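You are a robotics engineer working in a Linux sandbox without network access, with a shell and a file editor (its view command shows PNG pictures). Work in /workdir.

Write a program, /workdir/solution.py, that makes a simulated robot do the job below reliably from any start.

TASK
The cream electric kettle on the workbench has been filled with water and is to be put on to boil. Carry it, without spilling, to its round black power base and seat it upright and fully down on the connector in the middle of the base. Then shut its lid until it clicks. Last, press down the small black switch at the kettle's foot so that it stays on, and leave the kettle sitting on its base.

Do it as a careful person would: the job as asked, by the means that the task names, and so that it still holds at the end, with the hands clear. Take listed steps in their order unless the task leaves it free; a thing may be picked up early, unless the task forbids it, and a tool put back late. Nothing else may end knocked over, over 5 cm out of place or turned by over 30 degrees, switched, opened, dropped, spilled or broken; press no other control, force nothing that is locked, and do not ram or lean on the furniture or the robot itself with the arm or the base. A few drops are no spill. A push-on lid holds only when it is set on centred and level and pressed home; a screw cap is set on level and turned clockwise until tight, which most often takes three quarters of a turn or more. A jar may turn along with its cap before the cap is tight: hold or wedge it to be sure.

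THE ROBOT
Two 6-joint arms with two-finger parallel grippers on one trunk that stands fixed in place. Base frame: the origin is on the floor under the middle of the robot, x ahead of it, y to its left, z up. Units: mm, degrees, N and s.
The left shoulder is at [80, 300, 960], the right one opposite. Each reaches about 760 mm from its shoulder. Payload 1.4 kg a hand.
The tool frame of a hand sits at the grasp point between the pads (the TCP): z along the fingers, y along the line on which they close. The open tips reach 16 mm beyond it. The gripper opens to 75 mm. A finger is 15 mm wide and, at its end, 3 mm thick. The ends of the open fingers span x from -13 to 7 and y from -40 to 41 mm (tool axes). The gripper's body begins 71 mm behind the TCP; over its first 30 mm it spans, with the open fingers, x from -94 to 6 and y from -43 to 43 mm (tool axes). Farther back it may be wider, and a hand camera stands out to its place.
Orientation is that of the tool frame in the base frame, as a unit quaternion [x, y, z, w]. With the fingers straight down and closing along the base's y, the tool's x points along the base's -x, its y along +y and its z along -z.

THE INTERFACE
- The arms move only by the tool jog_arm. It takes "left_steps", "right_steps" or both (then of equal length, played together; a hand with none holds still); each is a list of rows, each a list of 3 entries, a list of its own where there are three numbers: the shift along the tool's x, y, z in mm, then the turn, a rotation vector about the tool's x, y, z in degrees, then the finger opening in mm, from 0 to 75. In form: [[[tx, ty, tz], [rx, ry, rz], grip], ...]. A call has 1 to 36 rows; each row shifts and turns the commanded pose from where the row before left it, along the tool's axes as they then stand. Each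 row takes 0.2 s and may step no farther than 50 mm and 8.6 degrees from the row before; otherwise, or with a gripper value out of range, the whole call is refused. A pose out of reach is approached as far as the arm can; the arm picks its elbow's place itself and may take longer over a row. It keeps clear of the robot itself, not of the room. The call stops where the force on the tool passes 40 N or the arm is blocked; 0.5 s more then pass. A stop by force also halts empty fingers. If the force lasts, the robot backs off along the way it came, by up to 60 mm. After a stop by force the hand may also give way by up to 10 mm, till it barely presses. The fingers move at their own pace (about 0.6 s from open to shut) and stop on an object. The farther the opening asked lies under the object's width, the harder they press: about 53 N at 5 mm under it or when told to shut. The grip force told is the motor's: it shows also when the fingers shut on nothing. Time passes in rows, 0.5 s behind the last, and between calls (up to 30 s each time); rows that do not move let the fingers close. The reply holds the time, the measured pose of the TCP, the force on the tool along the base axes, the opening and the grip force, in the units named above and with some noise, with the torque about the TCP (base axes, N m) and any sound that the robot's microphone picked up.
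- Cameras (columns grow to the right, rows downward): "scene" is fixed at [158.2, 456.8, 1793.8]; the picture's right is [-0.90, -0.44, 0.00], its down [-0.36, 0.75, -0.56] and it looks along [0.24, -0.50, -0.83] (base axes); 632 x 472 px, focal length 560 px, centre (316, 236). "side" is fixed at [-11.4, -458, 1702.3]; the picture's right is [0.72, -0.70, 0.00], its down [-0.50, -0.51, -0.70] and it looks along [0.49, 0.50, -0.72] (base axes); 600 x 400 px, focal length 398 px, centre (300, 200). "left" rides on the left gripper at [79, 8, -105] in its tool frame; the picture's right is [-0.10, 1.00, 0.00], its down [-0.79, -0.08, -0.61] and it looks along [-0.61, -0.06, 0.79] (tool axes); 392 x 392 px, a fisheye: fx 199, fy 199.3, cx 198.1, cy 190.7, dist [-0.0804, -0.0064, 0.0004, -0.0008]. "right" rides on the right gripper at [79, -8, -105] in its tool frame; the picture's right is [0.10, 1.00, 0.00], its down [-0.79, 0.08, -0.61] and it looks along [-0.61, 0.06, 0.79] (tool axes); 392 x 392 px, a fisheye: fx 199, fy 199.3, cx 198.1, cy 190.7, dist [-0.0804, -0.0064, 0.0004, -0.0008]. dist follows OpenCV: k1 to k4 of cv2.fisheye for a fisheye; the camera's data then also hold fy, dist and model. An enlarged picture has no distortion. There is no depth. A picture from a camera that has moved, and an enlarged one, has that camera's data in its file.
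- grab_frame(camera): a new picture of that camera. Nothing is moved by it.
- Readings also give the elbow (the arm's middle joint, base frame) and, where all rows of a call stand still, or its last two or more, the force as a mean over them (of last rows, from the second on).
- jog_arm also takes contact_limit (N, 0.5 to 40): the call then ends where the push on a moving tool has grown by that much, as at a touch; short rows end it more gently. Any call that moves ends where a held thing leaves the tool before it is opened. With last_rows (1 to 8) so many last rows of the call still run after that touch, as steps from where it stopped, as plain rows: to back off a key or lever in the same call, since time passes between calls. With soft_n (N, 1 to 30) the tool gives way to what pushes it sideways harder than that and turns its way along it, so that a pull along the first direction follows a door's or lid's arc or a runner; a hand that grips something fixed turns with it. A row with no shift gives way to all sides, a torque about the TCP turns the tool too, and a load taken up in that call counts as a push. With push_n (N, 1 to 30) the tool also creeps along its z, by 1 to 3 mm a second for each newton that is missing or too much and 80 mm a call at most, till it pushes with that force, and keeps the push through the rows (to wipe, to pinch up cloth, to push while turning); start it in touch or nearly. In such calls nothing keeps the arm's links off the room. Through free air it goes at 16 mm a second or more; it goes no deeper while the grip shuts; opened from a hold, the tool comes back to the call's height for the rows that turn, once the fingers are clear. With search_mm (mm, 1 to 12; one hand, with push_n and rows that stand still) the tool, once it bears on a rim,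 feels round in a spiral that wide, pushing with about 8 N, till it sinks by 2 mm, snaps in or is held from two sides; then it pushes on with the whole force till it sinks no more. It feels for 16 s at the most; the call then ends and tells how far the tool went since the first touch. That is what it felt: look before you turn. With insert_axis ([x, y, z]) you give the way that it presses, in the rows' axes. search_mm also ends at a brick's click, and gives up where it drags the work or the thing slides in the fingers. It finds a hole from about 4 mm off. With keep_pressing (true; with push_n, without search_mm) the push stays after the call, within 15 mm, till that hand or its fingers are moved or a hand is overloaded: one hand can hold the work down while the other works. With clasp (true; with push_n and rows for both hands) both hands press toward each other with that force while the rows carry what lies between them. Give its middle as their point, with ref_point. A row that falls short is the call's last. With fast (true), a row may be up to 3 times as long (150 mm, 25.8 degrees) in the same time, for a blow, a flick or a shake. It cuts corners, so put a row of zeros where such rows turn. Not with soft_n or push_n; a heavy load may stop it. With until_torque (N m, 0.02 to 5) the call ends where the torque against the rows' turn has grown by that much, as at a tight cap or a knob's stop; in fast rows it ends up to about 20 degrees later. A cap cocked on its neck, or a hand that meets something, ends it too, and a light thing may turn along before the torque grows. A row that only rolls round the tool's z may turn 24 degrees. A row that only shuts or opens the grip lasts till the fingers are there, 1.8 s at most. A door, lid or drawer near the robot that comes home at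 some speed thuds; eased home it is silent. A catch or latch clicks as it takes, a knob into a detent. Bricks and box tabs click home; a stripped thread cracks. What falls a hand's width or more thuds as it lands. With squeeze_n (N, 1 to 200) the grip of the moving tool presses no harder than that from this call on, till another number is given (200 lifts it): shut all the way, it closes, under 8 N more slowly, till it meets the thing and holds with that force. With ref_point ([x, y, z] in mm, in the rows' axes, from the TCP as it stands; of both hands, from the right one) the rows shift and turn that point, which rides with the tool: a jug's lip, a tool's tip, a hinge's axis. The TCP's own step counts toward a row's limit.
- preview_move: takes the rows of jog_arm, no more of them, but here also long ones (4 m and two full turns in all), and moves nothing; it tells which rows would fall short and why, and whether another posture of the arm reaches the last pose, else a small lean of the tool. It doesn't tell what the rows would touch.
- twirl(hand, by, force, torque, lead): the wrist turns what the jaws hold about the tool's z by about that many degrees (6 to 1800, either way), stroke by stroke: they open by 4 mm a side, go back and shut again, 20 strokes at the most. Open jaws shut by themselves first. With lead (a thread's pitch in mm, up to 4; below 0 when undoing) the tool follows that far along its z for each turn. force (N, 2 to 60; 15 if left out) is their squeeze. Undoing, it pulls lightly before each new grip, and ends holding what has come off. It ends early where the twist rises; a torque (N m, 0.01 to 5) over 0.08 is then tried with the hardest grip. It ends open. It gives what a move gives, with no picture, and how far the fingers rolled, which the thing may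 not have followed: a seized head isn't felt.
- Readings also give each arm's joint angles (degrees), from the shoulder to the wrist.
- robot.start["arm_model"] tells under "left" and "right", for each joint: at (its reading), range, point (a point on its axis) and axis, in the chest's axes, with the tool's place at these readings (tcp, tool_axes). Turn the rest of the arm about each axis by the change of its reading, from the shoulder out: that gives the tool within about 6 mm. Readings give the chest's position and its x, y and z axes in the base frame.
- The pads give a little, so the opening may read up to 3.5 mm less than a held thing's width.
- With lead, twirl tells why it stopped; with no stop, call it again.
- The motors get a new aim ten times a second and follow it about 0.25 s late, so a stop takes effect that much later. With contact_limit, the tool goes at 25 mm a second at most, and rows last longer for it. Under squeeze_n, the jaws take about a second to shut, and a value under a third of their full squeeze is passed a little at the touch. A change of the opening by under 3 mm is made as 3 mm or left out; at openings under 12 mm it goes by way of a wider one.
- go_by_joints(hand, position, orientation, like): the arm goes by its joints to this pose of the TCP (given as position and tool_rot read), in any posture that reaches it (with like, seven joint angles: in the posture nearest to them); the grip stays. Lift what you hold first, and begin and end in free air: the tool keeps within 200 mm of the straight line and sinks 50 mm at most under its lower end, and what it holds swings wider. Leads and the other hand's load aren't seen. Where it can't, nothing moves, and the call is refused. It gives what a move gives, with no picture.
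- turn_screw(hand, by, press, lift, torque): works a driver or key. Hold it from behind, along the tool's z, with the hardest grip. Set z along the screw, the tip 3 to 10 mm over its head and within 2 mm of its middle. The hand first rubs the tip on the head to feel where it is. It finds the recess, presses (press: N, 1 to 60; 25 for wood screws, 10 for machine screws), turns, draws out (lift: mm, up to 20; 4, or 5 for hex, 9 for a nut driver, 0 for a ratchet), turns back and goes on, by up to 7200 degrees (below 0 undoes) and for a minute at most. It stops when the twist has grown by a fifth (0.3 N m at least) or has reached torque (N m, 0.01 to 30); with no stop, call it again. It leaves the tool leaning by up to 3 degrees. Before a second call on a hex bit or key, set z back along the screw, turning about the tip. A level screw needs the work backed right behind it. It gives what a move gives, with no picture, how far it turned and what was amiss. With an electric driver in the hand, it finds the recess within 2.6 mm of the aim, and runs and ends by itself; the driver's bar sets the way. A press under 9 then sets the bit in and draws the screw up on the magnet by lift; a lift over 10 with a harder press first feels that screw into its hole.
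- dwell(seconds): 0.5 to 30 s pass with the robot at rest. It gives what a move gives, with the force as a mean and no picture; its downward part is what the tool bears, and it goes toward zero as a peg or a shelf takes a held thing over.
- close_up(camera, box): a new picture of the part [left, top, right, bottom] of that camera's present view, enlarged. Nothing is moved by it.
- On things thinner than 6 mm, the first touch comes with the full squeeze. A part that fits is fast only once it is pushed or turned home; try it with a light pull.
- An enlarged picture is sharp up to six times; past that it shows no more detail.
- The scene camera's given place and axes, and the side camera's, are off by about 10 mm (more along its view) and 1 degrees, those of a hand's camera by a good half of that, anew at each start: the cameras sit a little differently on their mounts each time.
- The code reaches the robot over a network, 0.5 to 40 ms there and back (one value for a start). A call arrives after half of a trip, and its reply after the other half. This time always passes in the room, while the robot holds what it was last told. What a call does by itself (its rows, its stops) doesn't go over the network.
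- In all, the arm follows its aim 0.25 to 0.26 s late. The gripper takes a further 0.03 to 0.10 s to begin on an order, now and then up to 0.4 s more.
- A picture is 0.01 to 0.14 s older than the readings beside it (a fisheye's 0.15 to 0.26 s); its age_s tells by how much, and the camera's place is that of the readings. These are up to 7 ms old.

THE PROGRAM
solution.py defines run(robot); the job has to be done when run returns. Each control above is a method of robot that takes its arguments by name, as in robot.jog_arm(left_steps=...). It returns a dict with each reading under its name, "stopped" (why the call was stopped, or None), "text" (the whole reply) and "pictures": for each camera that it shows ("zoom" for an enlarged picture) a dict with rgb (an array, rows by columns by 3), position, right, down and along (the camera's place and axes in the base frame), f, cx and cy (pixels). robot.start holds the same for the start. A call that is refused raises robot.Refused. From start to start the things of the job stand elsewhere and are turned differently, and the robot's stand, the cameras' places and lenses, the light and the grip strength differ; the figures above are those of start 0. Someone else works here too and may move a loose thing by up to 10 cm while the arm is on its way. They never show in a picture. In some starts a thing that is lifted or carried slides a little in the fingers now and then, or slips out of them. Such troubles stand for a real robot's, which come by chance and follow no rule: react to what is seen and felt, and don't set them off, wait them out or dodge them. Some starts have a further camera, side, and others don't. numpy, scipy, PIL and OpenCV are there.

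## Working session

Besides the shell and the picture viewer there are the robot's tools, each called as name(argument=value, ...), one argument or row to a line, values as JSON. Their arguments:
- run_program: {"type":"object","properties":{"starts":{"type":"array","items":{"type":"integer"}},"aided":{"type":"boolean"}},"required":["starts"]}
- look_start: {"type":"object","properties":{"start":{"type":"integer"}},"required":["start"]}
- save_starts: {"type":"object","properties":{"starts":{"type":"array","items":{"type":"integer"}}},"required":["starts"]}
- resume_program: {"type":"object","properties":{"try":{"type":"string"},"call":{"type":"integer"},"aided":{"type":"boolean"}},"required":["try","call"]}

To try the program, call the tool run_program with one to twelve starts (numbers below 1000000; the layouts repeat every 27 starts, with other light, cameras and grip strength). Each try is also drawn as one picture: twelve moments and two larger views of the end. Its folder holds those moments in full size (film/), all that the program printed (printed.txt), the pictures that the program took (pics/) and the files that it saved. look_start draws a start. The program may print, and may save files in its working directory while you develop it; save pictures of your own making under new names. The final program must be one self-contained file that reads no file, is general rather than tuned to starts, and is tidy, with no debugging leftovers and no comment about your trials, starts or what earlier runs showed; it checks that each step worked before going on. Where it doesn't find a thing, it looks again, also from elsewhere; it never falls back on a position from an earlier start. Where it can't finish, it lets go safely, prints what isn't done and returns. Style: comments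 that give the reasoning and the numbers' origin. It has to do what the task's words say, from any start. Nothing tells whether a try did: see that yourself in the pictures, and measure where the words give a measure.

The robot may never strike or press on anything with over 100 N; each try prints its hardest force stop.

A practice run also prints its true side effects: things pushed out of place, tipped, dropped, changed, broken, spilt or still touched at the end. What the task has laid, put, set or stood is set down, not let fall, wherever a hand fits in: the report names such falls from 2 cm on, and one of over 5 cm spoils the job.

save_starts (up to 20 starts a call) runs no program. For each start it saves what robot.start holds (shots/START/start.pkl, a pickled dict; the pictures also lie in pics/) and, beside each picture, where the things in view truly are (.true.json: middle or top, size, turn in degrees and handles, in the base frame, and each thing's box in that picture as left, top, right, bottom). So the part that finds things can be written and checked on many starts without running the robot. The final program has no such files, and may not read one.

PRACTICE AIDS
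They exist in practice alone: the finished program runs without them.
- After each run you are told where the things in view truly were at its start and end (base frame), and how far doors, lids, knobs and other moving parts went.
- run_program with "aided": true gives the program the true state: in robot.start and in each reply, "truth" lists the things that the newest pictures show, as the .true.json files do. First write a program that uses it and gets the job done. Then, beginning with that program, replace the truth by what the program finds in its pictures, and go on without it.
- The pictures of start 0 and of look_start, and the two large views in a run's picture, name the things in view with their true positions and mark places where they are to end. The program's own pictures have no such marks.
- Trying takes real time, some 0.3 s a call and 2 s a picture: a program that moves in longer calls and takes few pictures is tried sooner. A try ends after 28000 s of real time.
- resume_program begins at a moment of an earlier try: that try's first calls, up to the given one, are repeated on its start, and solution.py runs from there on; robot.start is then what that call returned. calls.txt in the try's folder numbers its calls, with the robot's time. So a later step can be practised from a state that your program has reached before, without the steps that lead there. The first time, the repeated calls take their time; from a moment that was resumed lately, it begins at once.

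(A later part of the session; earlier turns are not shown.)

```bash
cd /workdir && ls && wc -l src/* aid.py && cat mk.sh && cat src/a_head.py src/b_shapes.py src/b_vision.py
```

```text
__pycache__
aid.py
aid_job.py
build.sh
cal_job.py
col_job.py
dev.py
fake.py
grip_job.py
kin.py
lg.py
lift_job.py
lk.py
lv.sh
mk.sh
mont.py
montage.py
off.py
pics
reach.py
rect.py
runs
shapefit.py
shots
show_truth.py
sn.py
solution.py
src
start0
t1.py
t2.py
t3.py
t4.py
t5.py
t6.py
t7.py
t8.py
t9.py
v
vis.py
   82 src/a_head.py
  222 src/b_shapes.py
  282 src/b_vision.py
  192 src/c_motion.py
  126 src/d_eyes.py
  188 src/e_plan.py
  307 src/f_job.py
   51 aid.py
 1450 total
./build.sh src/a_head.py src/b_shapes.py src/b_vision.py src/c_motion.py src/d_eyes.py src/e_plan.py src/f_job.py aid.py && python3 -m py_compile solution.py
from collections import namedtuple
from contextlib import suppress
from itertools import product

import cv2
import numpy as np
from scipy.interpolate import CubicSpline
from scipy.spatial.transform import Rotation

UP = np.array([0.0, 0.0, 1.0])


class Setback(Exception):
    """A step did not work; the job looks again and may try anew."""


# ---------------------------------------------------------------- poses (4 x 4, mm)

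def unit(vectors):
    return vectors / (np.linalg.norm(vectors, axis=-1, keepdims=True) + 1e-12)


def turn(rotvec_deg):
    return Rotation.from_rotvec(np.asarray(rotvec_deg, float), degrees=True).as_matrix()


def turn_of(rot):
    return Rotation.from_matrix(rot).as_rotvec(degrees=True)


def pose(position, rot=np.eye(3)):
    out = np.eye(4)
    out[:3, :3], out[:3, 3] = rot, position
    return out


def inverse(frame):
    return pose(-frame[:3, :3].T @ frame[:3, 3], frame[:3, :3].T)


def apply(frame, points):
    return np.asarray(points, float) @ frame[:3, :3].T + frame[:3, 3]


def shifted(frame, by):
    return pose(frame[:3, 3] + by, frame[:3, :3])


def backed(frame, mm):
    """A tool pose drawn back along its fingers."""
    return shifted(frame, -mm * frame[:3, 2])


def blend(a, b, share):
    return pose(a[:3, 3] + share * (b[:3, 3] - a[:3, 3]),
                a[:3, :3] @ turn(share * turn_of(a[:3, :3].T @ b[:3, :3])))


def apart(a, b):
    """Distance and angle between two poses."""
    return np.linalg.norm(a[:3, 3] - b[:3, 3]), np.linalg.norm(turn_of(a[:3, :3].T @ b[:3, :3]))


def upright(position, yaw):
    return pose(position, turn([0, 0, yaw]))


def yaw_of(frame):
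    return np.degrees(np.arctan2(frame[1, 0], frame[0, 0]))


def tilt_of(frame):
    return np.degrees(np.arccos(min(1.0, frame[2, 2])))


def wrapped(angle):
    return (angle + 180.0) % 360.0 - 180.0


def tool_pose(position, heading, pitch):
    """Fingers along a compass heading, pitched down, closing sideways, camera underneath."""
    return pose(position, turn([0, 0, heading]) @ turn([0, 90.0 + pitch, 0]))


# ---------------------------------------------------------------- shapes
# Measured on enlarged pictures. The kettle's frame lies under its axis, x toward the handle.

WALL = np.array([[0, 12, 35, 100, 160, 195], [76.8, 78.5, 78, 70.6, 63.8, 59.5]])     # height, radius
BAND = 17.2                                      # top of the black band round the foot
RIM = np.array([59.5, 195.6])
HANDLE = np.array([[66, 179.5], [99.5, 181], [116, 173], [121.5, 159], [124.3, 114.5], [126.3, 70.3],
                   [119, 53], [100.3, 44], [80, 40]])        # centre line: x, z
HANDLE_RADIUS = 11.0
GAUGE = np.array([-112, -92, 44, 145.5])         # water gauge: bearings, then heights
HINGE, LID_OPEN, LID_AJAR = np.array([61, 0, 198.5]), 82.0, 3.0     # ajar: resting on its catch
LID = np.array([-2, 54.4, -42.5, 198, 3.9])            # centre x, radius, straight front x, height, edge
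KNOB = np.array([-15, 0, 217.0])
SWITCH_BEARING, SWITCH_PIVOT, SWITCH_ON = -60.0, np.array([72.6, 0, 22]), 14.0
PADDLE = np.array([102, 124, 10.6, 23, 2.4])       # from, to, half width, height, edge
DISH = np.array([89.5, 22.4])                     # the base's radius and height
SEAT = 16.5                                       # height of the face that the kettle stands on
FINGER = np.array([[17, 5, -10, -25, -40], [1.7, 4.5, 7, 13, 19], [-2, -14, -24, -33.3, -44]])  # z, thickness, far x
DARK, PLAIN = True, False                         # is the inner side of an edge surely the darker?


def spaced(corners, step):
    """Evenly spaced points along a smooth-enough line of corners, with the line's direction."""
    corners = np.asarray(corners, float)
    run = np.r_[0, np.cumsum(np.linalg.norm(np.diff(corners, axis=0), axis=1))]
    count = max(1, round(run[-1] / step))
    at = (np.arange(count) + 0.5) * run[-1] / count
    ahead, behind = (np.stack([np.interp(at + d, run, c) for c in corners.T], 1) for d in (1, -1))
    return (ahead + behind) / 2, unit(ahead - behind)


def around(bearings, radius, z):
    bearings, radius, z = np.broadcast_arrays(np.radians(bearings), radius, z)
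    return np.stack([radius * np.cos(bearings), radius * np.sin(bearings), z], -1)


def on_wall(bearings, z):
    return around(bearings, np.interp(z, *WALL), z)


def hinged(pivot, angle):
    return pose(pivot) @ pose([0, 0, 0], turn([0, angle, 0])) @ pose(-pivot)


def edge(line, eye, outward, dark, radius=0.0):
    """The outline that a line or tube shows to an eye: points, normals across the view, kind."""
    points, along = line
    across = np.cross(along, points - eye)
    far = np.linalg.norm(across, axis=1, keepdims=True)
    toward = np.cross(along, across / far)
    if outward is not None:
        across = across * np.sign(np.sum(across * outward, 1, keepdims=True) + 1e-9)
    lean = np.minimum(radius / far, 0.9)
    normals = across / far * np.sqrt(1 - lean ** 2) + toward * lean
    return points + radius * normals, normals, np.full(len(points), dark)


def plate(corners, eye, radius, step):
    line = spaced(corners, step)
    return edge(line, eye, line[0] - line[0].mean(0), DARK, radius)


def flanks(profile, heights, eye, dark):
    """Left and right outline of a turned body."""
    radius = np.interp(heights, *profile)
    slope = (np.interp(heights + 2, *profile) - np.interp(heights - 2, *profile)) / 4
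    spread = np.arccos(np.clip((radius + slope * (eye[2] - heights)) / np.hypot(*eye[:2]), -1, 1))
    bearings = np.degrees(np.arctan2(eye[1], eye[0]) + np.array([spread, -spread]))
    return (around(bearings, radius, heights).reshape(-1, 3),
            unit(around(bearings, 1, -slope).reshape(-1, 3)), np.full(2 * len(heights), dark))


def behind_body(profile, points, eye, margin):
    steps = np.geomspace(4, 400, 30)[:, None, None]
    ray = points + steps * unit(eye - points)
    z = ray[..., 2]
    return ((z > -margin) & (z < profile[0][-1] + margin) & (steps[..., 0] < np.linalg.norm(eye - points, axis=1))
            & (np.hypot(ray[..., 0], ray[..., 1]) < np.interp(z, *profile) + margin)).any(0)


def behind_balls(centres, radii, points, eye):
    depth = unit(points - eye) @ (centres - eye).T
    miss = np.sum((centres - eye) ** 2, 1) - depth ** 2
    return ((miss < radii ** 2) & (depth > radii)
            & (depth < np.linalg.norm(points - eye, axis=1)[:, None])).any(1)


class Thing:
    """Something of known shape. Its measures are its size (%) and the angles of moving parts."""

    twists = (0,)

    def __init__(self, frame, measures=(100.0, LID_OPEN, 0.0)):
        self.frame, self.measures = frame, np.array(measures, float)
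        self.doubt = np.zeros(9)

    def at(self, frame):
        return type(self)(frame, self.measures)

    def doubted(self, mm=0.0, degrees=0.0, measures=0.0):
        """Sets how far place, turn (base axes) and measures may be off, for the next fit."""
        self.doubt = np.concatenate([np.broadcast_to(part, 3) for part in (mm, degrees, measures)])
        return self

    def local(self, points):
        return apply(inverse(self.frame), points) * 100 / self.measures[0]

    def world(self, points):
        return apply(self.frame, np.asarray(points) * self.measures[0] / 100)

    def place(self, local_pose):
        return pose(self.world(local_pose[:3, 3]), self.frame[:3, :3] @ local_pose[:3, :3])

    def hides(self, points, eye, margin):
        return np.zeros(len(points), bool)


class Pot(Thing):
    """What the kettle shows alike from every side."""

    def parts(self, eye):
        facing = np.degrees(np.arctan2(eye[1], eye[0])) + np.linspace(-1, 1, 61) * np.degrees(
            np.arccos(min(0.9, WALL[1, 0] / np.hypot(*eye[:2]))))
        band, foot = spaced(on_wall(facing, BAND), 7), spaced(on_wall(facing, 0), 14)
        rim = spaced(around(np.linspace(-135, 135, 55), *RIM), 12)
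        return [(outline, 0, np.eye(4)) for outline in (
            flanks(WALL, np.linspace(22, 180, 17), eye, PLAIN), edge(band, eye, UP, DARK),
            edge(foot, eye, -UP, DARK), edge(rim, eye, rim[0] * [1, 1, 0], eye[2] > RIM[1]))]

    def hides(self, points, eye, margin):
        return behind_body(WALL, points, eye, margin)


class Kettle(Pot):
    twists = (0, -7, 7)                           # fits begin at several yaws: the gauge's stripes mislead

    def lid(self):
        return hinged(HINGE, self.measures[1])

    def switch(self):
        return upright([0, 0, 0], SWITCH_BEARING) @ hinged(SWITCH_PIVOT, self.measures[2])

    def handle(self):
        knots = np.r_[0, np.cumsum(np.linalg.norm(np.diff(HANDLE, axis=0), axis=1))]
        x, z = CubicSpline(knots, HANDLE, bc_type="natural")(np.linspace(0, knots[-1], 60)).T
        return spaced(np.c_[x, 0 * x, z], 8)

    def parts(self, eye):
        """Outlines, each with the number of the measure that moves it and that part's hinge."""
        tube, along = self.handle()
        gauge = spaced(on_wall(GAUGE[[0, 0, 0, 1, 1, 1, 0]], np.interp([0, 1, 2, 2, 1, 0, 0], [0, 2], GAUGE[2:])), 12)
        fixed = [edge((tube, way * along), eye, None, DARK, HANDLE_RADIUS) for way in (1, -1)]
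        if unit(eye - gauge[0].mean(0)) @ around(GAUGE[:2].mean(), 1, 0) > 0.3:
            fixed.append(edge(gauge, eye, gauge[0] - gauge[0].mean(0), DARK))
        lid = around(np.linspace(15, 345, 67), LID[1], LID[3]) + [LID[0], 0, 0]
        lid[:, 0] = np.maximum(lid[:, 0], LID[2])
        near, far, half, z, _ = PADDLE
        paddle = np.array([[near, half, z], [far, half, z], [far, -half, z], [near, -half, z]])
        return super().parts(eye) + [(outline, 0, np.eye(4)) for outline in fixed] + [
            (plate(apply(self.lid(), lid), eye, LID[4], 10), 1, pose(HINGE)),
            (plate(apply(self.switch(), paddle), eye, PADDLE[4], 5), 2, self.switch() @ pose(SWITCH_PIVOT))]

    def balls(self):
        """Balls (x, y, z, radius) that roughly fill it."""
        heights = np.linspace(20, 150, 5)
        slim = np.r_[self.handle()[0][::2], around(np.arange(0, 360, 30), RIM[0] - 8, RIM[1] - 8),
                     apply(self.lid(), np.r_[around(np.arange(0, 360, 30), 46, LID[3]), [KNOB]]),
                     apply(self.switch(), [[90, 0, 20], [115, 0, 20]]), [[-68, 0, 188]]]
        return np.r_[np.c_[self.world(np.outer(heights, UP)), np.interp(heights, *WALL)],
                     np.c_[self.world(slim), np.full(len(slim), 12)]]

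    def hides(self, points, eye, margin):
        start, end = apply(inverse(self.lid()), points), apply(inverse(self.lid()), eye)
        way = unit(end - start)
        run = (LID[3] - start[:, 2]) / (way[:, 2] + 1e-9)
        x, y, _ = (start + run[:, None] * way).T
        by_lid = (run > 0) & (np.abs(start[:, 2] - LID[3]) > LID[4] + 0.1) & (np.hypot(x, y) < LID[1] + 6)
        return (by_lid | super().hides(points, eye, margin)
                | behind_balls(self.handle()[0], HANDLE_RADIUS + margin, points, eye))


class Base(Thing):
    def profile(self):
        return np.array([[0, DISH[1]], [DISH[0], DISH[0]]])

    def parts(self, eye):
        toward = np.degrees(np.arctan2(eye[1], eye[0]))
        spread = np.degrees(np.arccos(min(0.9, DISH[0] / np.hypot(*eye[:2]))))
        near = toward + np.linspace(-spread, spread, 61)
        back = spaced(around(toward + np.linspace(spread, 360 - spread, 61), *DISH), 7)
        return [(outline, 0, np.eye(4)) for outline in (
            edge(back, eye, back[0] * [1, 1, 0], DARK), flanks(self.profile(), np.linspace(4, 19, 4), eye, DARK),
            edge(spaced(around(near, *DISH), 12), eye, UP, PLAIN),
            edge(spaced(around(near, DISH[0], 0), 10), eye, -UP, DARK))]

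    def balls(self):
        return np.c_[self.world(around(np.arange(0, 360, 20), DISH[0] - 10, 11)), np.full(18, 12)]

    def hides(self, points, eye, margin):
        return behind_body(self.profile(), points, eye, margin)


class Fingers(Thing):
    """The wide open fingers in the tool frame, as their own camera sees them."""

    def parts(self, eye):
        z, thickness, far = FINGER
        outlines = []
        for side in (-1, 1):
            outer, inner = np.c_[7 + 0 * z, side * (37.5 + thickness), z], np.c_[far, side * 37.5 + 0 * z, z]
            line = spaced(np.r_[outer[::-1], inner], 3)
            outlines.append((edge(line, eye, line[0] - [0, side * 40, -30], DARK), 0, np.eye(4)))
        return outlines


def hand_balls(gap):
    """Balls (x, y, z, radius) that roughly fill a gripper, in its tool frame."""
    balls = np.array([[1, 2, 8, 9], [-3, 3, -8, 12], [-8, 6, -27, 17], [-15, 10, -50, 25], [-35, 0, -80, 40.0]])
    balls[:, 1] += gap / 2
    return np.r_[balls, balls * [1, -1, 1, 1], [[-35, 0, -85, 45], [-44, 0, -130, 38], [80, 0, -110, 22]]]


# ---------------------------------------------------------------- seeing
# A thing is found by laying its outline on the edges in the pictures. Each camera's own place is
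# fitted along with it, since none of them is exactly where it is said to be.

FIXED_DOUBT, HAND_DOUBT = (10.0, 1.0), (8.0, 3.0)        # mm and degrees, as the maker gives them
SURE = 0.36                                              # support that clutter does not reach
NO_SCREENS = np.zeros((0, 3)), np.zeros(0)
Outline = namedtuple("Outline", "points normals dark part motion")


class View(Thing):
    def __init__(self, picture, doubt, screens=NO_SCREENS, frame=None):
        axes = np.array([picture[key] for key in ("right", "down", "along")], float).T
        told = pose(picture["position"], Rotation.from_matrix(axes).as_matrix())
        super().__init__(told if frame is None else frame)
        self.doubted(*doubt)
        self.picture, self.screens, self.slopes = picture, screens, {}
        # Channels: brightness and two hues. Steps count against brightness, so alike in shade.
        red, green, blue = (np.asarray(picture["rgb"], np.float32) + 20).transpose(2, 0, 1)
        hues = cv2.GaussianBlur(np.dstack([red - blue, green - (red + blue) / 2]), (0, 0), 1.0)
        self.tones = np.dstack([cv2.GaussianBlur((red + green + blue) / 3, (0, 0), 0.6), hues])

    def pixels(self, points):
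        """Where points fall in the picture, and which of them lie within it."""
        lens = self.picture
        x, y, z = np.moveaxis(apply(inverse(self.frame), points), -1, 0)
        if lens.get("model") == "fisheye":
            off = np.hypot(x, y) + 1e-9
            angle = np.arctan2(off, z)
            gain = angle * np.polyval([*lens["dist"][::-1], 1], angle ** 2) / off
            inside = (angle < 1.4) & (gain * off * lens["f"] < 0.48 * len(self.tones))
        else:
            gain, inside = 1 / np.maximum(z, 1), z > 1
        u = lens["cx"] - 0.5 + lens["f"] * gain * x
        v = lens["cy"] - 0.5 + lens.get("fy", lens["f"]) * gain * y
        rows, columns = self.tones.shape[:2]
        return np.stack([u, v], -1), inside & (u > 2) & (v > 2) & (u < columns - 3) & (v < rows - 3)

    def outline(self, thing, others=()):
        """The part of a thing's outline that this camera should see, in the base frame."""
        eye, found = self.frame[:3, 3], []
        for (points, normals, dark), part, hinge in thing.parts(thing.local(eye)):
            motion = np.zeros((len(points), 3))           # mm along the normal per unit of measure
            motion[:, part] = np.radians(np.sum(normals * np.cross(hinge[:3, 1], points - hinge[:3, 3]), 1))
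            motion[:, 0] = np.sum(normals * points, 1) / 100
            found.append((points, normals, dark, np.full(len(points), part), motion))
        local, normals, *rest = map(np.concatenate, zip(*found))
        points = thing.world(local)
        seen = self.pixels(points)[1] & ~thing.hides(local, thing.local(eye), -0.7)
        seen &= ~behind_balls(*self.screens, apply(inverse(self.frame), points), np.zeros(3))
        for other in others:
            if type(other) is not type(thing):
                seen &= ~other.hides(other.local(points), other.local(eye), 1.0)
        return Outline(*(each[seen] for each in (points, normals @ thing.frame[:3, :3].T, *rest)))

    def agreement(self, outline, moves, blur):
        """For each of many moves (4 x 4) of an outline: how well it lies on edges, up to 1."""
        if blur not in self.slopes:
            soft = cv2.GaussianBlur(self.tones, (0, 0), blur)
            slope = (np.gradient(soft, axis=1) + 1j * np.gradient(soft, axis=0)) * 2.5 * blur / soft[..., :1]
            unsigned = np.sum(slope ** 2, 2)
            self.slopes[blur] = slope[..., 0] / (np.abs(slope[..., 0]) + 0.2), unsigned / (np.abs(unsigned) + 0.01)
        turned = moves[:, :3, :3].transpose(0, 2, 1)
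        points = outline.points @ turned + moves[:, None, :3, 3]
        at, inside = self.pixels(points)
        across = (self.pixels(points + outline.normals @ turned)[0] - at) @ [1, -1j]
        across /= np.abs(across) + 1e-9
        u, v = np.moveaxis(np.where(inside[..., None], at + 0.5, 0).astype(int), -1, 0)
        signed, unsigned = (each[v, u] for each in self.slopes[blur])
        signed = signed * across
        fit = np.where(outline.dark, signed.real - np.abs(signed.imag) / 2, 0.6 * (unsigned * across ** 2).real)
        return np.sum(np.maximum(fit, -0.2) * inside, 1) / (len(outline.dark) + 1e-9)

    def blur_for(self, point, mm):
        at = self.pixels(point + np.array([np.zeros(3), self.frame[:3, 0]]))[0]
        return float(np.clip(np.round(2 * mm * np.linalg.norm(at[1] - at[0])) / 2, 1, 12))

    def edges(self, outline, reach):
        """Along each normal: mm to the likeliest edge, its strength, and the size of a pixel."""
        points, normals = outline.points[:, None], outline.normals[:, None]
        pixel = 1 / np.linalg.norm(self.pixels(points + normals)[0] - self.pixels(points)[0], axis=2)
        share = np.linspace(-1, 1, 41)
        reach = np.maximum(reach, 2.5 * pixel)
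        gap = np.maximum(0.8 * pixel, reach / 20)
        inner, outer = (cv2.remap(self.tones, self.pixels(points + (reach * share + side)[..., None] * normals)[0]
                                  .astype(np.float32), None, cv2.INTER_CUBIC, borderMode=cv2.BORDER_REPLICATE)
                        for side in (-gap, gap))
        step = np.where(outline.dark[:, None], (outer - inner)[..., 0], np.linalg.norm(outer - inner, axis=2))
        contrast = np.maximum(2 * step / (outer + inner)[..., 0] - 0.025, 0)       # less the grain
        peaks = contrast[:, 1:-1] * (step[:, 1:-1] >= np.maximum(step[:, :-2], step[:, 2:]))
        strength = peaks / (peaks + 0.05)
        best = np.argmax(strength * np.exp(-1.2 * share[1:-1] ** 2), 1)
        return reach[:, 0] * share[1 + best], strength[np.arange(len(best)), best], pixel[:, 0]

    def support(self, thing, others=(), part=None):
        """How well the visible outline, or that of one part, lies on edges, and its number of points."""
        outline = self.outline(thing, others)
        if part is not None:
            outline = Outline(*(each[outline.part == part] for each in outline))
        if not len(outline.part):
            return 0.0, 0
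        offset, strength, pixel = self.edges(outline, 4.0)
        near = strength / (1 + (offset / (0.8 + pixel / 2)) ** 2)
        along = self.agreement(outline, np.eye(4)[None], self.blur_for(outline.points.mean(0), 1.0))[0]
        return (near.mean() + along) / 2, len(near)


def adjust(pairs, reaches, others=(), expected=None, sightings=None):
    """Least squares on things and cameras, so that outlines meet edges sought ever more narrowly.

    pairs lists which view shows which thing. Each is held to where it is expected by its doubt.
    With sightings (for each pair, the thing's pose in the camera's frame) these stand in for edges.
    """
    bodies = list(dict.fromkeys(body for pair in pairs for body in pair))
    expected = {body: body.frame for body in bodies} | (expected or {})
    measures = {body: body.measures.copy() for body in bodies}
    hold = 1 / (np.concatenate([body.doubt for body in bodies]) + 1e-3) ** 2
    for reach in reaches:
        rows, offsets, weights, scales = [np.zeros((0, len(hold)))], [[]], [[]], [[]]
        for view, thing in pairs:
            outline = view.outline(thing, others)
            if not len(outline.points):
                continue
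            offset, strength, pixel = view.edges(outline, reach)
            if sightings:
                sighted = apply(view.frame @ sightings[view, thing] @ inverse(thing.frame), outline.points)
                offset, strength = np.sum((sighted - outline.points) * outline.normals, 1), 1.0
            row = np.zeros((len(offset), len(bodies), 9))
            for body, sign in ((thing, 1), (view, -1)):
                lever = np.radians(np.cross(outline.points - body.frame[:3, 3], outline.normals))
                row[:, bodies.index(body), :6] = sign * np.c_[outline.normals, lever]
            row[:, bodies.index(thing), 6:] = outline.motion
            rows.append(row.reshape(len(offset), -1))
            offsets.append(offset)
            weights.append(strength / (1 + pixel ** 2 + (0 if sightings else reach / 3) ** 2))
            scales.append(np.maximum(reach / 4, pixel / 2))
        rows, offsets, weights, scales = map(np.concatenate, (rows, offsets, weights, scales))
        strayed = np.concatenate([np.r_[body.frame[:3, 3] - expected[body][:3, 3],
                                        turn_of(body.frame[:3, :3] @ expected[body][:3, :3].T),
                                        body.measures - measures[body]] for body in bodies])
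        step = np.zeros(len(hold))
        for slack in (3, 2, 1, 1):
            weighted = rows.T * (weights / (1 + ((offsets - rows @ step) / (slack * scales)) ** 2) ** 2)
            step = np.linalg.solve(weighted @ rows + np.diag(hold), weighted @ offsets - hold * strayed)
        for body, change in zip(bodies, step.reshape(-1, 9)):
            body.frame = pose(body.frame[:3, 3] + change[:3], turn(change[3:6]) @ body.frame[:3, :3])
            body.measures = body.measures + change[6:]


def moves_about(centre, shifts, turns):
    moves = np.tile(np.eye(4), (len(shifts), 1, 1))
    moves[:, :3, :3] = turn(turns)
    moves[:, :3, 3] = centre + shifts - moves[:, :3, :3] @ centre
    return moves


def lock(view, thing, others=()):
    """Seeks a thing near its expected place in one picture. Gives it as seen, and its support."""
    eye, outline = view.frame[:3, 3], view.outline(thing, others)
    if len(outline.points) < 20:
        return thing, 0.0
    middle = outline.points.mean(0)
    # Across the view the camera's doubt adds to the thing's; try all shifts up to 2.2 times that.
    span = 2.2 * np.linalg.norm([thing.doubt[:3].max(), view.doubt[0],
                                 np.radians(view.doubt[3]) * np.linalg.norm(middle - eye)])
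    first = unit(np.cross(middle - eye, view.frame[:3, 0]))
    grid = np.mgrid[-span:span:4.0, -span:span:4.0].reshape(2, -1).T
    grid = grid[np.hypot(*grid.T) < span]
    turns = np.degrees(grid @ [first, np.cross(unit(middle - eye), first)] / np.linalg.norm(middle - eye))
    moves = moves_about(eye, 0 * turns, turns)
    score = view.agreement(outline, moves, view.blur_for(middle, 2.5)) - 0.05 * np.sum(grid ** 2, 1) / span ** 2
    results, told = [], view.frame
    for _ in range(3):
        best = np.argmax(score)
        score[np.hypot(*(grid - grid[best]).T) < 12] = -9
        for twist in thing.twists:
            seen = thing.at(thing.frame @ upright([0, 0, 0], twist))
            seen.doubt, view.frame = thing.doubt, inverse(moves[best]) @ told
            adjust([(view, seen)], (14, 12, 9, 6, 4, 3), others, {view: told, seen: thing.frame})
            results.append((view.support(seen, others)[0], seen.at(told @ inverse(view.frame) @ seen.frame)))
        view.frame = told
        if max(result[0] for result in results) > SURE + 0.1:
            break
    support, seen = max(results, key=lambda result: result[0])
    return seen, support


def evidence(view, thing, others=()):
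    seen, support = lock(view, thing, others)
    return max(0.0, support - SURE + 0.06) * np.sqrt(len(view.outline(seen, others).part))


def search(views, thing, others=()):
    """Seeks a thing that stands anywhere within reach on the bench; gives its pose, if any, in a list."""
    grid = np.mgrid[330:830:8.0, -440:440:8.0].reshape(2, -1).T
    spots = np.c_[grid, np.full(len(grid), thing.frame[2, 3])]
    candidates = []
    for view in views:
        # A round thing that is turned with the line of sight shows the same outline at every spot.
        bearings = np.degrees(np.arctan2(*(view.frame[:2, 3] - grid).T[::-1]))
        in_view = view.pixels(spots)[1]
        if not in_view.any():
            continue
        middle = np.argmin(np.linalg.norm(grid - grid[in_view].mean(0), axis=1))
        sample = (Pot if isinstance(thing, Pot) else Base)(upright(spots[middle], bearings[middle]), thing.measures)
        screens, view.screens = view.screens, NO_SCREENS
        outline, view.screens = view.outline(sample), screens
        blur = view.blur_for(spots[middle], 3.0)
        score = view.agreement(outline, moves_about(spots[middle], spots - spots[middle],
                                                    np.outer(bearings - bearings[middle], UP)), blur)
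        for _ in range(4):
            spot = spots[np.argmax(score)]
            score[np.linalg.norm(spots - spot, axis=1) < 40] = -9
            near = spots[np.linalg.norm(spots - spot, axis=1) < 17] - spot
            tried = []
            for yaw in range(0, 360, 8) if isinstance(thing, Pot) else [0]:
                fit = view.agreement(view.outline(thing.at(upright(spot, yaw)), others),
                                     moves_about(spot, near, 0 * near), blur)
                tried.append((fit.max(), yaw, np.argmax(fit)))
            _, yaw, shift = max(tried)
            found = thing.at(upright(spot + near[shift], yaw)).doubted([5, 5, 8], [0, 0, 6])
            candidates.append((evidence(view, found, others), found))
    best = sorted((each for each in candidates if each[0] > 0), key=lambda each: -each[0])[:5]
    weighed = [(sum(evidence(view, found.doubted([20, 20, 8], [0, 0, 8]), others) for view in views), found)
               for _, found in best]
    DEBUG_SEARCH(weighed)
    total, found = max(weighed, key=lambda each: each[0], default=(0, None))
    return [found.frame] if total > 1.2 else []


def leanings(views, thing):
    """The likeliest poses of a thing that may have been turned by 30 degrees, tipped by 20 and shifted by 6 cm."""
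    centre, tried = thing.world(100 * UP), []
    grid = np.mgrid[-66:67:6.0, -66:67:6.0].reshape(2, -1).T
    for yaw, *lean in product(range(-30, 31, 15), *[range(-20, 21, 10)] * 2):
        guess = thing.at(moves_about(centre, np.zeros((1, 3)), [[*lean, yaw]])[0] @ thing.frame)
        total, across, offsets = 0.0, [np.eye(3) / 10], [np.zeros(3)]
        for view in views:
            outline = view.outline(guess)
            if len(outline.part) > 50:
                sight = unit(centre - view.frame[:3, 3])
                axes = unit(np.cross(sight, [view.frame[:3, 0], np.cross(sight, view.frame[:3, 0])]))
                score = view.agreement(outline, moves_about(centre, grid @ axes, 0 * grid @ axes),
                                       view.blur_for(centre, 4.0))
                total += score.max() * np.sqrt(len(outline.part))
                across.append(axes)
                offsets.append(grid[np.argmax(score)])
        shift, miss = np.linalg.lstsq(np.concatenate(across), np.concatenate(offsets), rcond=None)[:2]
        tried.append((total - np.sqrt(miss[0]) / 30, shifted(guess.frame, shift)))
    return [frame for _, frame in sorted(tried, key=lambda each: -each[0])[:2]]


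def fit(views, things, others):
    """Fits things, and the cameras that see them, to all pictures at once. Gives the pairs used.

    One view that shows little of a thing can be mistaken, so a third of all that the cameras
    should see of it has to be found.
    """
    sightings, due = {}, {}
    for view, thing in product(views, things):
        seen, support = lock(view, thing, others)
        due[view, thing] = len(view.outline(thing, others).part)
        if support > SURE:
            sightings[view, thing] = inverse(view.frame) @ seen.frame

    def confirmed(thing):
        return sum(due[view, thing] * (((view, thing) in sightings) - 1 / 3) for view in views) > 0

    before = {body: (body.frame, body.measures) for body in [*views, *things]}
    expected = {body: frame for body, (frame, _) in before.items()}
    while pairs := [(view, thing) for view, thing in sightings if confirmed(thing)]:
        adjust(pairs, (200, 60, 20), others, expected, sightings)
        adjust(pairs, (8, 5, 4, 3, 2), others, expected)
        supports = [view.support(thing, others)[0] for view, thing in pairs]
        if min(supports) > SURE - 0.04:
            break
        del sightings[pairs[np.argmin(supports)]]
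        for body in before:
            body.frame, body.measures = before[body]
    return pairs
```

```bash
cd /workdir && cat src/c_motion.py src/d_eyes.py
```

```text
# ---------------------------------------------------------------- the arms
# The joints are springs with friction. So each joint is aimed beyond its goal: by what the load
# will bend it, and by what it was last found to trail in that direction.

JOINTS = [0, 1, 3, 4, 5, 6]                  # the model's third joint is a dummy
STIFFNESS = np.array([80, 80, 80, 10, 10, 10.0])        # N m / rad, from sag against read force
FRICTION = np.array([0.25, 0.8, 0.7, 0.5, 0.35, 0.35])  # degrees by which a joint trails its aim
MOST_LEAD = np.array([1.2, 4, 3, 6, 3, 5.0])            # more than this means it leans on something
ELBOW_UP = np.array([0, 30, 90, 0, 90, 0.0])
NO_LOAD = np.zeros(3)


class Arm:
    """Poses are true ones, as far as known: readings put right by what the hand's camera saw."""

    def __init__(self, robot, side):
        self.robot, self.side = robot, side
        self.sign = 1 if side == "left" else -1
        model = robot.start["arm_model"][side]
        chest = np.array(robot.start["chest position"])
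        self.zero = np.array(model["at"])[JOINTS]
        self.limits = np.array(model["range"])[JOINTS].T
        self.points = np.array(model["point"])[JOINTS] + chest
        self.axes = unit(np.array(model["axis"])[JOINTS])
        self.rest = pose(np.array(model["tcp"]) + chest,
                         Rotation.from_matrix(np.array(model["tool_axes"]).T).as_matrix())
        self.shift, self.twist = np.zeros(3), np.eye(3)
        self.unseen = 1.0                        # 0 to 1: how much the hand has done since it was seen
        self.read(robot.start)
        self.command, self.goal = self.reading, self.q
        self.mount = inverse(self.reading) @ View(robot.start["pictures"][side], HAND_DOUBT).frame
        self.grip, self.heard = 75.0, ""
        self.unload()

    def unload(self):
        self.force, self.force_at = NO_LOAD, np.zeros(3)
        self.lead = np.zeros(6)
        self.breakaway = np.array([-FRICTION, FRICTION])

    def read(self, reply):
        self.reading = pose(reply[self.side + "_position"],
                            Rotation.from_quat(reply[self.side + "_tool_rot"]).as_matrix())
        self.gap = reply[self.side + "_finger_gap"]
        self.q = self.solve(self.tool, np.array(reply[self.side + "_joint angles"])[JOINTS])[0]

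    def true(self, reading):
        return pose(reading[:3, 3] + self.shift, reading[:3, :3] @ self.twist)

    @property
    def tool(self):
        return self.true(self.reading)

    def seen_at(self, tool):
        self.shift, self.twist = tool[:3, 3] - self.reading[:3, 3], self.reading[:3, :3].T @ tool[:3, :3]
        self.unseen = 0.0

    def chain(self, q):
        """The tool's pose as it would read, joint points and joint axes at joint angles q."""
        rots = turn(self.axes * (q - self.zero)[:, None])
        rot, shift = np.eye(3), np.zeros(3)
        points, axes = np.empty((6, 3)), np.empty((6, 3))
        for i in range(6):
            points[i], axes[i] = rot @ self.points[i] + shift, rot @ self.axes[i]
            rot = rot @ rots[i]
            shift = points[i] - rot @ self.points[i]
        return pose(shift, rot) @ self.rest, points, axes

    def solve(self, goal, q):
        """Joint angles for a tool pose, and whether they reach it."""
        q = np.array(q, float)
        for _ in range(25):
            reading, points, axes = self.chain(q)
            tool = self.true(reading)
            miss = np.r_[goal[:3, 3] - tool[:3, 3],
                         200 * np.radians(turn_of(goal[:3, :3] @ tool[:3, :3].T))]
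            if np.linalg.norm(miss) < 0.05:
                break
            jac = np.vstack([np.cross(axes, reading[:3, 3] - points).T, 200 * axes.T])
            step = np.degrees(np.linalg.solve(jac.T @ jac + 30 * np.eye(6), jac.T @ miss))
            q = np.clip(q + step * min(1.0, 25 / (np.abs(step).max() + 1e-9)), *self.limits)
        return q, np.linalg.norm(miss) < 1.0

    def yielding(self, q, force, at):
        """Degrees by which each joint's aim must lead for the tool to exert a force at a point."""
        reading, points, axes = self.chain(q)
        lever = (apply(self.true(reading), at) - self.shift - points) / 1000
        return np.degrees(np.sum(axes * np.cross(lever, force), 1) / STIFFNESS)

    def room(self, goal, force=NO_LOAD, at=np.zeros(3)):
        """Degrees left to the nearest joint limit at a pose, below zero if out of reach."""
        q, reached = self.solve(goal, ELBOW_UP)
        if not reached:
            return -1.0
        both = np.array([q, q + self.yielding(q, force, at)])
        return float(np.minimum(both - self.limits[0], self.limits[1] - both).min())

    def balls(self, q=None, gap=None):
        """Balls (x, y, z, radius) that roughly fill the arm and its hand."""
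        reading, joints, _ = self.chain(self.q if q is None else q)
        links = np.concatenate([np.linspace(a, b, 7) for a, b in zip(joints[1:4], joints[2:5])])
        hand = hand_balls(self.gap if gap is None else gap)
        return np.r_[np.c_[links + self.shift, np.full(len(links), 42)],
                     np.c_[apply(self.true(reading), hand[:, :3]), hand[:, 3]]]

    def send(self, commands, still=1):
        rows = []
        for goal in commands:
            mm, degrees = apart(self.command, goal)
            start, parts = self.command, int(max(mm / 45, degrees / 8)) + 1
            for part in range(1, parts + 1):
                to = blend(start, goal, part / parts)
                step = inverse(self.command) @ to
                rows.append([step[:3, 3].tolist(), turn_of(step[:3, :3]).tolist(), self.grip])
                self.command = to
        rows += [[[0, 0, 0], [0, 0, 0], self.grip]] * still
        for first in range(0, len(rows), 36):
            reply = self.robot.jog_arm(**{self.side + "_steps": rows[first:first + 36]})
            self.read(reply)
            self.heard += reply["text"]
            DEBUG(self, reply)
            if reply["stopped"]:
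                self.command, self.goal = self.reading, self.q
                self.unload()
                raise Setback(f"{self.side} arm {reply['stopped']}")

    def track(self, path, force=None, free=True):
        """Leads the joints through a list of angles, a row each, while the force ramps to a new one.

        Only in free air does a joint's trailing tell of its friction.
        """
        force = self.force if force is None else np.asarray(force, float)
        commands, last, way = [], self.q, np.zeros(6)
        for i, q in enumerate(path):
            if free:
                moving = np.abs(q - last) > 0.08
                way = np.where(moving, np.sign(q - last), way)
                last = np.where(moving, q, last)
                self.lead = np.select([way > 0, way < 0], self.breakaway[::-1], self.lead)
            now = self.force + (force - self.force) * (i + 1) / len(path)
            aim = np.clip(q + self.yielding(q, now, self.force_at) + self.lead,
                          self.limits[0] + 0.5, self.limits[1] - 0.5)
            commands.append(self.chain(aim)[0])
        self.unseen = max(self.unseen, min(1.0, self.unseen + 0.25 + np.abs(path[-1] - self.q).max() / 40))
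        self.force, self.goal = force, path[-1]
        DEBUG_TRACK(self, way, aim, path[-1])
        self.send(commands)
        if free:
            trail = np.clip(aim - self.q - self.yielding(self.q, force, self.force_at), -MOST_LEAD, MOST_LEAD)
            low, high = self.breakaway
            self.breakaway = np.array([
                np.select([way < 0, way > 0], [trail, np.clip(low, trail - 3 * FRICTION, trail - FRICTION)], low),
                np.select([way > 0, way < 0], [trail, np.clip(high, trail + FRICTION, trail + 3 * FRICTION)], high)])

    def follow(self, poses, **options):
        path, q = [], self.q
        for goal in poses:
            q = self.solve(goal, q)[0]
            mm, degrees = apart(self.true(self.chain(q)[0]), goal)
            if mm > 8 or degrees > 4:
                raise Setback(f"the {self.side} arm cannot reach {goal[:3, 3].round()}")
            path.append(q)
        self.track(path, **options)

    def line(self, goal, mm=25.0, degrees=6.0, rows=1, **options):
        """Straight to a pose, by so many mm and degrees a row, easing in and out."""
        far, angle = apart(self.tool, goal)
        rows = max(rows, int(1.3 * max(far / mm, angle / degrees)) + 1)
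        self.follow([blend(self.tool, goal, share) for share in eased(rows)], **options)

    def settle(self, goal, mm=1.5, degrees=1.0, tries=3):
        for _ in range(tries):
            far, angle = apart(self.tool, goal)
            if far < mm and angle < degrees:
                break
            self.line(goal, mm=10, degrees=2.5)

    def relax(self):
        """Takes the force off little by little, so that nothing springs or falls."""
        self.lead = np.zeros(6)
        self.track([self.goal] * (2 + int(np.linalg.norm(self.force) / 1.5)), force=NO_LOAD, free=False)
        self.unload()

        self.grip = float(opening)
        self.send([], still=3)


def eased(rows):
    share = np.arange(1, rows + 1) / rows
    return share - 0.6 * np.sin(2 * np.pi * share) / (2 * np.pi)


# ---------------------------------------------------------------- keeping track of the things

KNOWN_DOUBT = (2.5, 0.2)                     # of a camera that hasn't moved since it was fitted
BENCH_GUESS = 860.0                          # the robot's stand varies by 1 cm; the fit finds the rest


class Watch:
    """Takes pictures and keeps the places of the kettle, its base and the hands up to date."""

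    def __init__(self, robot, arms):
        self.robot, self.arms = robot, arms
        self.fixed = {name: View(picture, FIXED_DOUBT)
                      for name, picture in robot.start["pictures"].items() if name in ("scene", "side")}
        self.kettle, self.base = Kettle(pose(BENCH_GUESS * UP)), Base(pose(BENCH_GUESS * UP))
        self.surveyed = False

    def screened(self, view, own=None):
        """Tells a view what the arms hide from it."""
        balls = np.concatenate([arm.balls() + [0, 0, 0, 3 if arm is own else 12] for arm in self.arms])
        view.screens = apply(inverse(view.frame), balls[:, :3]), balls[:, 3]
        return view

    def hand_view(self, arm):
        picture = self.robot.grab_frame(camera=arm.side)["pictures"][arm.side]
        doubt = np.add(KNOWN_DOUBT, arm.unseen * np.subtract(HAND_DOUBT, KNOWN_DOUBT))
        return self.screened(View(picture, doubt, frame=arm.tool @ arm.mount), arm)

    def fixed_views(self, things=()):
        """Whole pictures of the fixed cameras or, of those that see them, enlarged ones of things."""
        views = {}
        for name, whole in self.fixed.items():
            if things:
                points = np.concatenate([whole.outline(thing).points for thing in things])
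                if len(points) < 20:
                    continue
                at = whole.pixels(points)[0]
                margin = 45 * whole.picture["f"] / np.linalg.norm(points[0] - whole.frame[:3, 3])
                box = np.clip([at.min(0) - margin, at.max(0) + margin], 0, whole.tones.shape[1::-1])
                picture = self.robot.close_up(camera=name, box=box.astype(int).ravel().tolist())["pictures"]["zoom"]
            else:
                picture = self.robot.grab_frame(camera=name)["pictures"][name]
            doubt = KNOWN_DOUBT if self.surveyed else FIXED_DOUBT
            views[name] = self.screened(View(picture, doubt, frame=whole.frame))
        return views

    def find_mount(self, arm):
        """How a hand's camera sits on its mount shows in where it sees the open fingers."""
        view = self.hand_view(arm).doubted(5.0, 0.6)
        view.screens = NO_SCREENS
        fingers, support = lock(view, Fingers(arm.tool))
        DEBUG_MOUNT(arm, view, fingers, support)
        if support > SURE:
            arm.mount = inverse(fingers.frame) @ view.frame

    def whole_views(self):
        return [*map(self.hand_view, self.arms), *self.fixed_views().values()]

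    def look(self, things):
        """Fits things near where they are expected, and the hands by them. Gives those not seen."""
        views = {arm: self.hand_view(arm) for arm in self.arms} | self.fixed_views(things)
        DEBUG_BEFORE(self, views, things)
        pairs = fit(list(views.values()), things, [self.kettle, self.base])
        for camera, view in views.items():
            used = any((view, thing) in pairs for thing in things)
            if camera in self.arms and used:
                camera.seen_at(view.frame @ inverse(camera.mount))
            elif camera in self.arms and pairs:  # others see what this one should: seek wider next time
                camera.unseen = min(2.0, camera.unseen + 0.5)
            elif used and not self.surveyed:
                self.fixed[camera].frame = view.frame
        showing = [view for view, thing in pairs if thing is self.kettle]
        self.find_angle(showing, 1, [0, LID_AJAR, *np.arange(LID_OPEN, 5, -12)])
        self.find_angle(showing, 2, np.add.outer([0, SWITCH_ON], [-2, 0, 2]).ravel())
        DEBUG_LOOK(self, views, things, pairs)
        return [thing for thing in things if not any(thing is seen for _, seen in pairs)]

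    def find_angle(self, views, part, angles):
        """Sets the kettle's lid (part 1) or switch (2) to the angle that suits the pictures best, if any does."""
        def support(angle):
            self.kettle.measures[part] = angle
            found, points = np.transpose([view.support(self.kettle, [self.base], part) for view in views] + [(0, 5)])
            return np.average(found, weights=points)
        before = self.kettle.measures[part]
        DEBUG_ANGLE(part, [(angle, round(float(support(angle)), 2)) for angle in angles])
        self.kettle.measures[part] = max((0.2, before), *((support(angle), angle) for angle in angles))[1]

    def keep_up(self, things, arm=None):
        """Finds things where they are expected, else wherever they have got to.

        With an arm given, it takes pains that this hand's camera sees them too.
        """
        for thing in self.look(things):
            before, views = thing.frame, self.whole_views()
            if thing is self.kettle:
                thing.measures[1] = LID_AJAR     # a jolt throws it shut, and this outline suits either way
                guesses, doubt = leanings(views, thing) + self.on_bench(views, thing), (15, 6)
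            else:
                under = pose([*self.kettle.frame[:2, 3], before[2, 3]])
                guesses, doubt = self.on_bench(views, thing) + [under], ([25, 25, 0.5],)
            for thing.frame in guesses:
                if not self.look([thing.doubted(*doubt)]):
                    break
            else:
                thing.frame = before
                raise Setback(f"the {type(thing).__name__.lower()} was lost from view")
        for _ in range(2):
            if arm and arm.unseen:
                self.look(things)

    def on_bench(self, views, thing):
        return search(views, thing.at(pose(self.base.frame[2, 3] * UP)), [self.kettle] * (thing is self.base))

    def survey(self):
        """Finds both things, their size, the bench's height and where the cameras really are."""
        views = self.whole_views()
        for thing in self.kettle, self.base:
            found = self.on_bench(views, thing)
            if not found:
                raise Setback(f"the {type(thing).__name__.lower()} is nowhere to be seen")
            thing.frame = found[0]
        if self.look([self.kettle.doubted([20, 20, 8], [0, 0, 8], [1.5, 3, 0]), self.base.doubted([20, 20, 8])]):
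            raise Setback("the kettle or its base was not seen again")
        self.base.measures[0] = self.kettle.measures[0]          # they are made for each other
        self.surveyed = True
```

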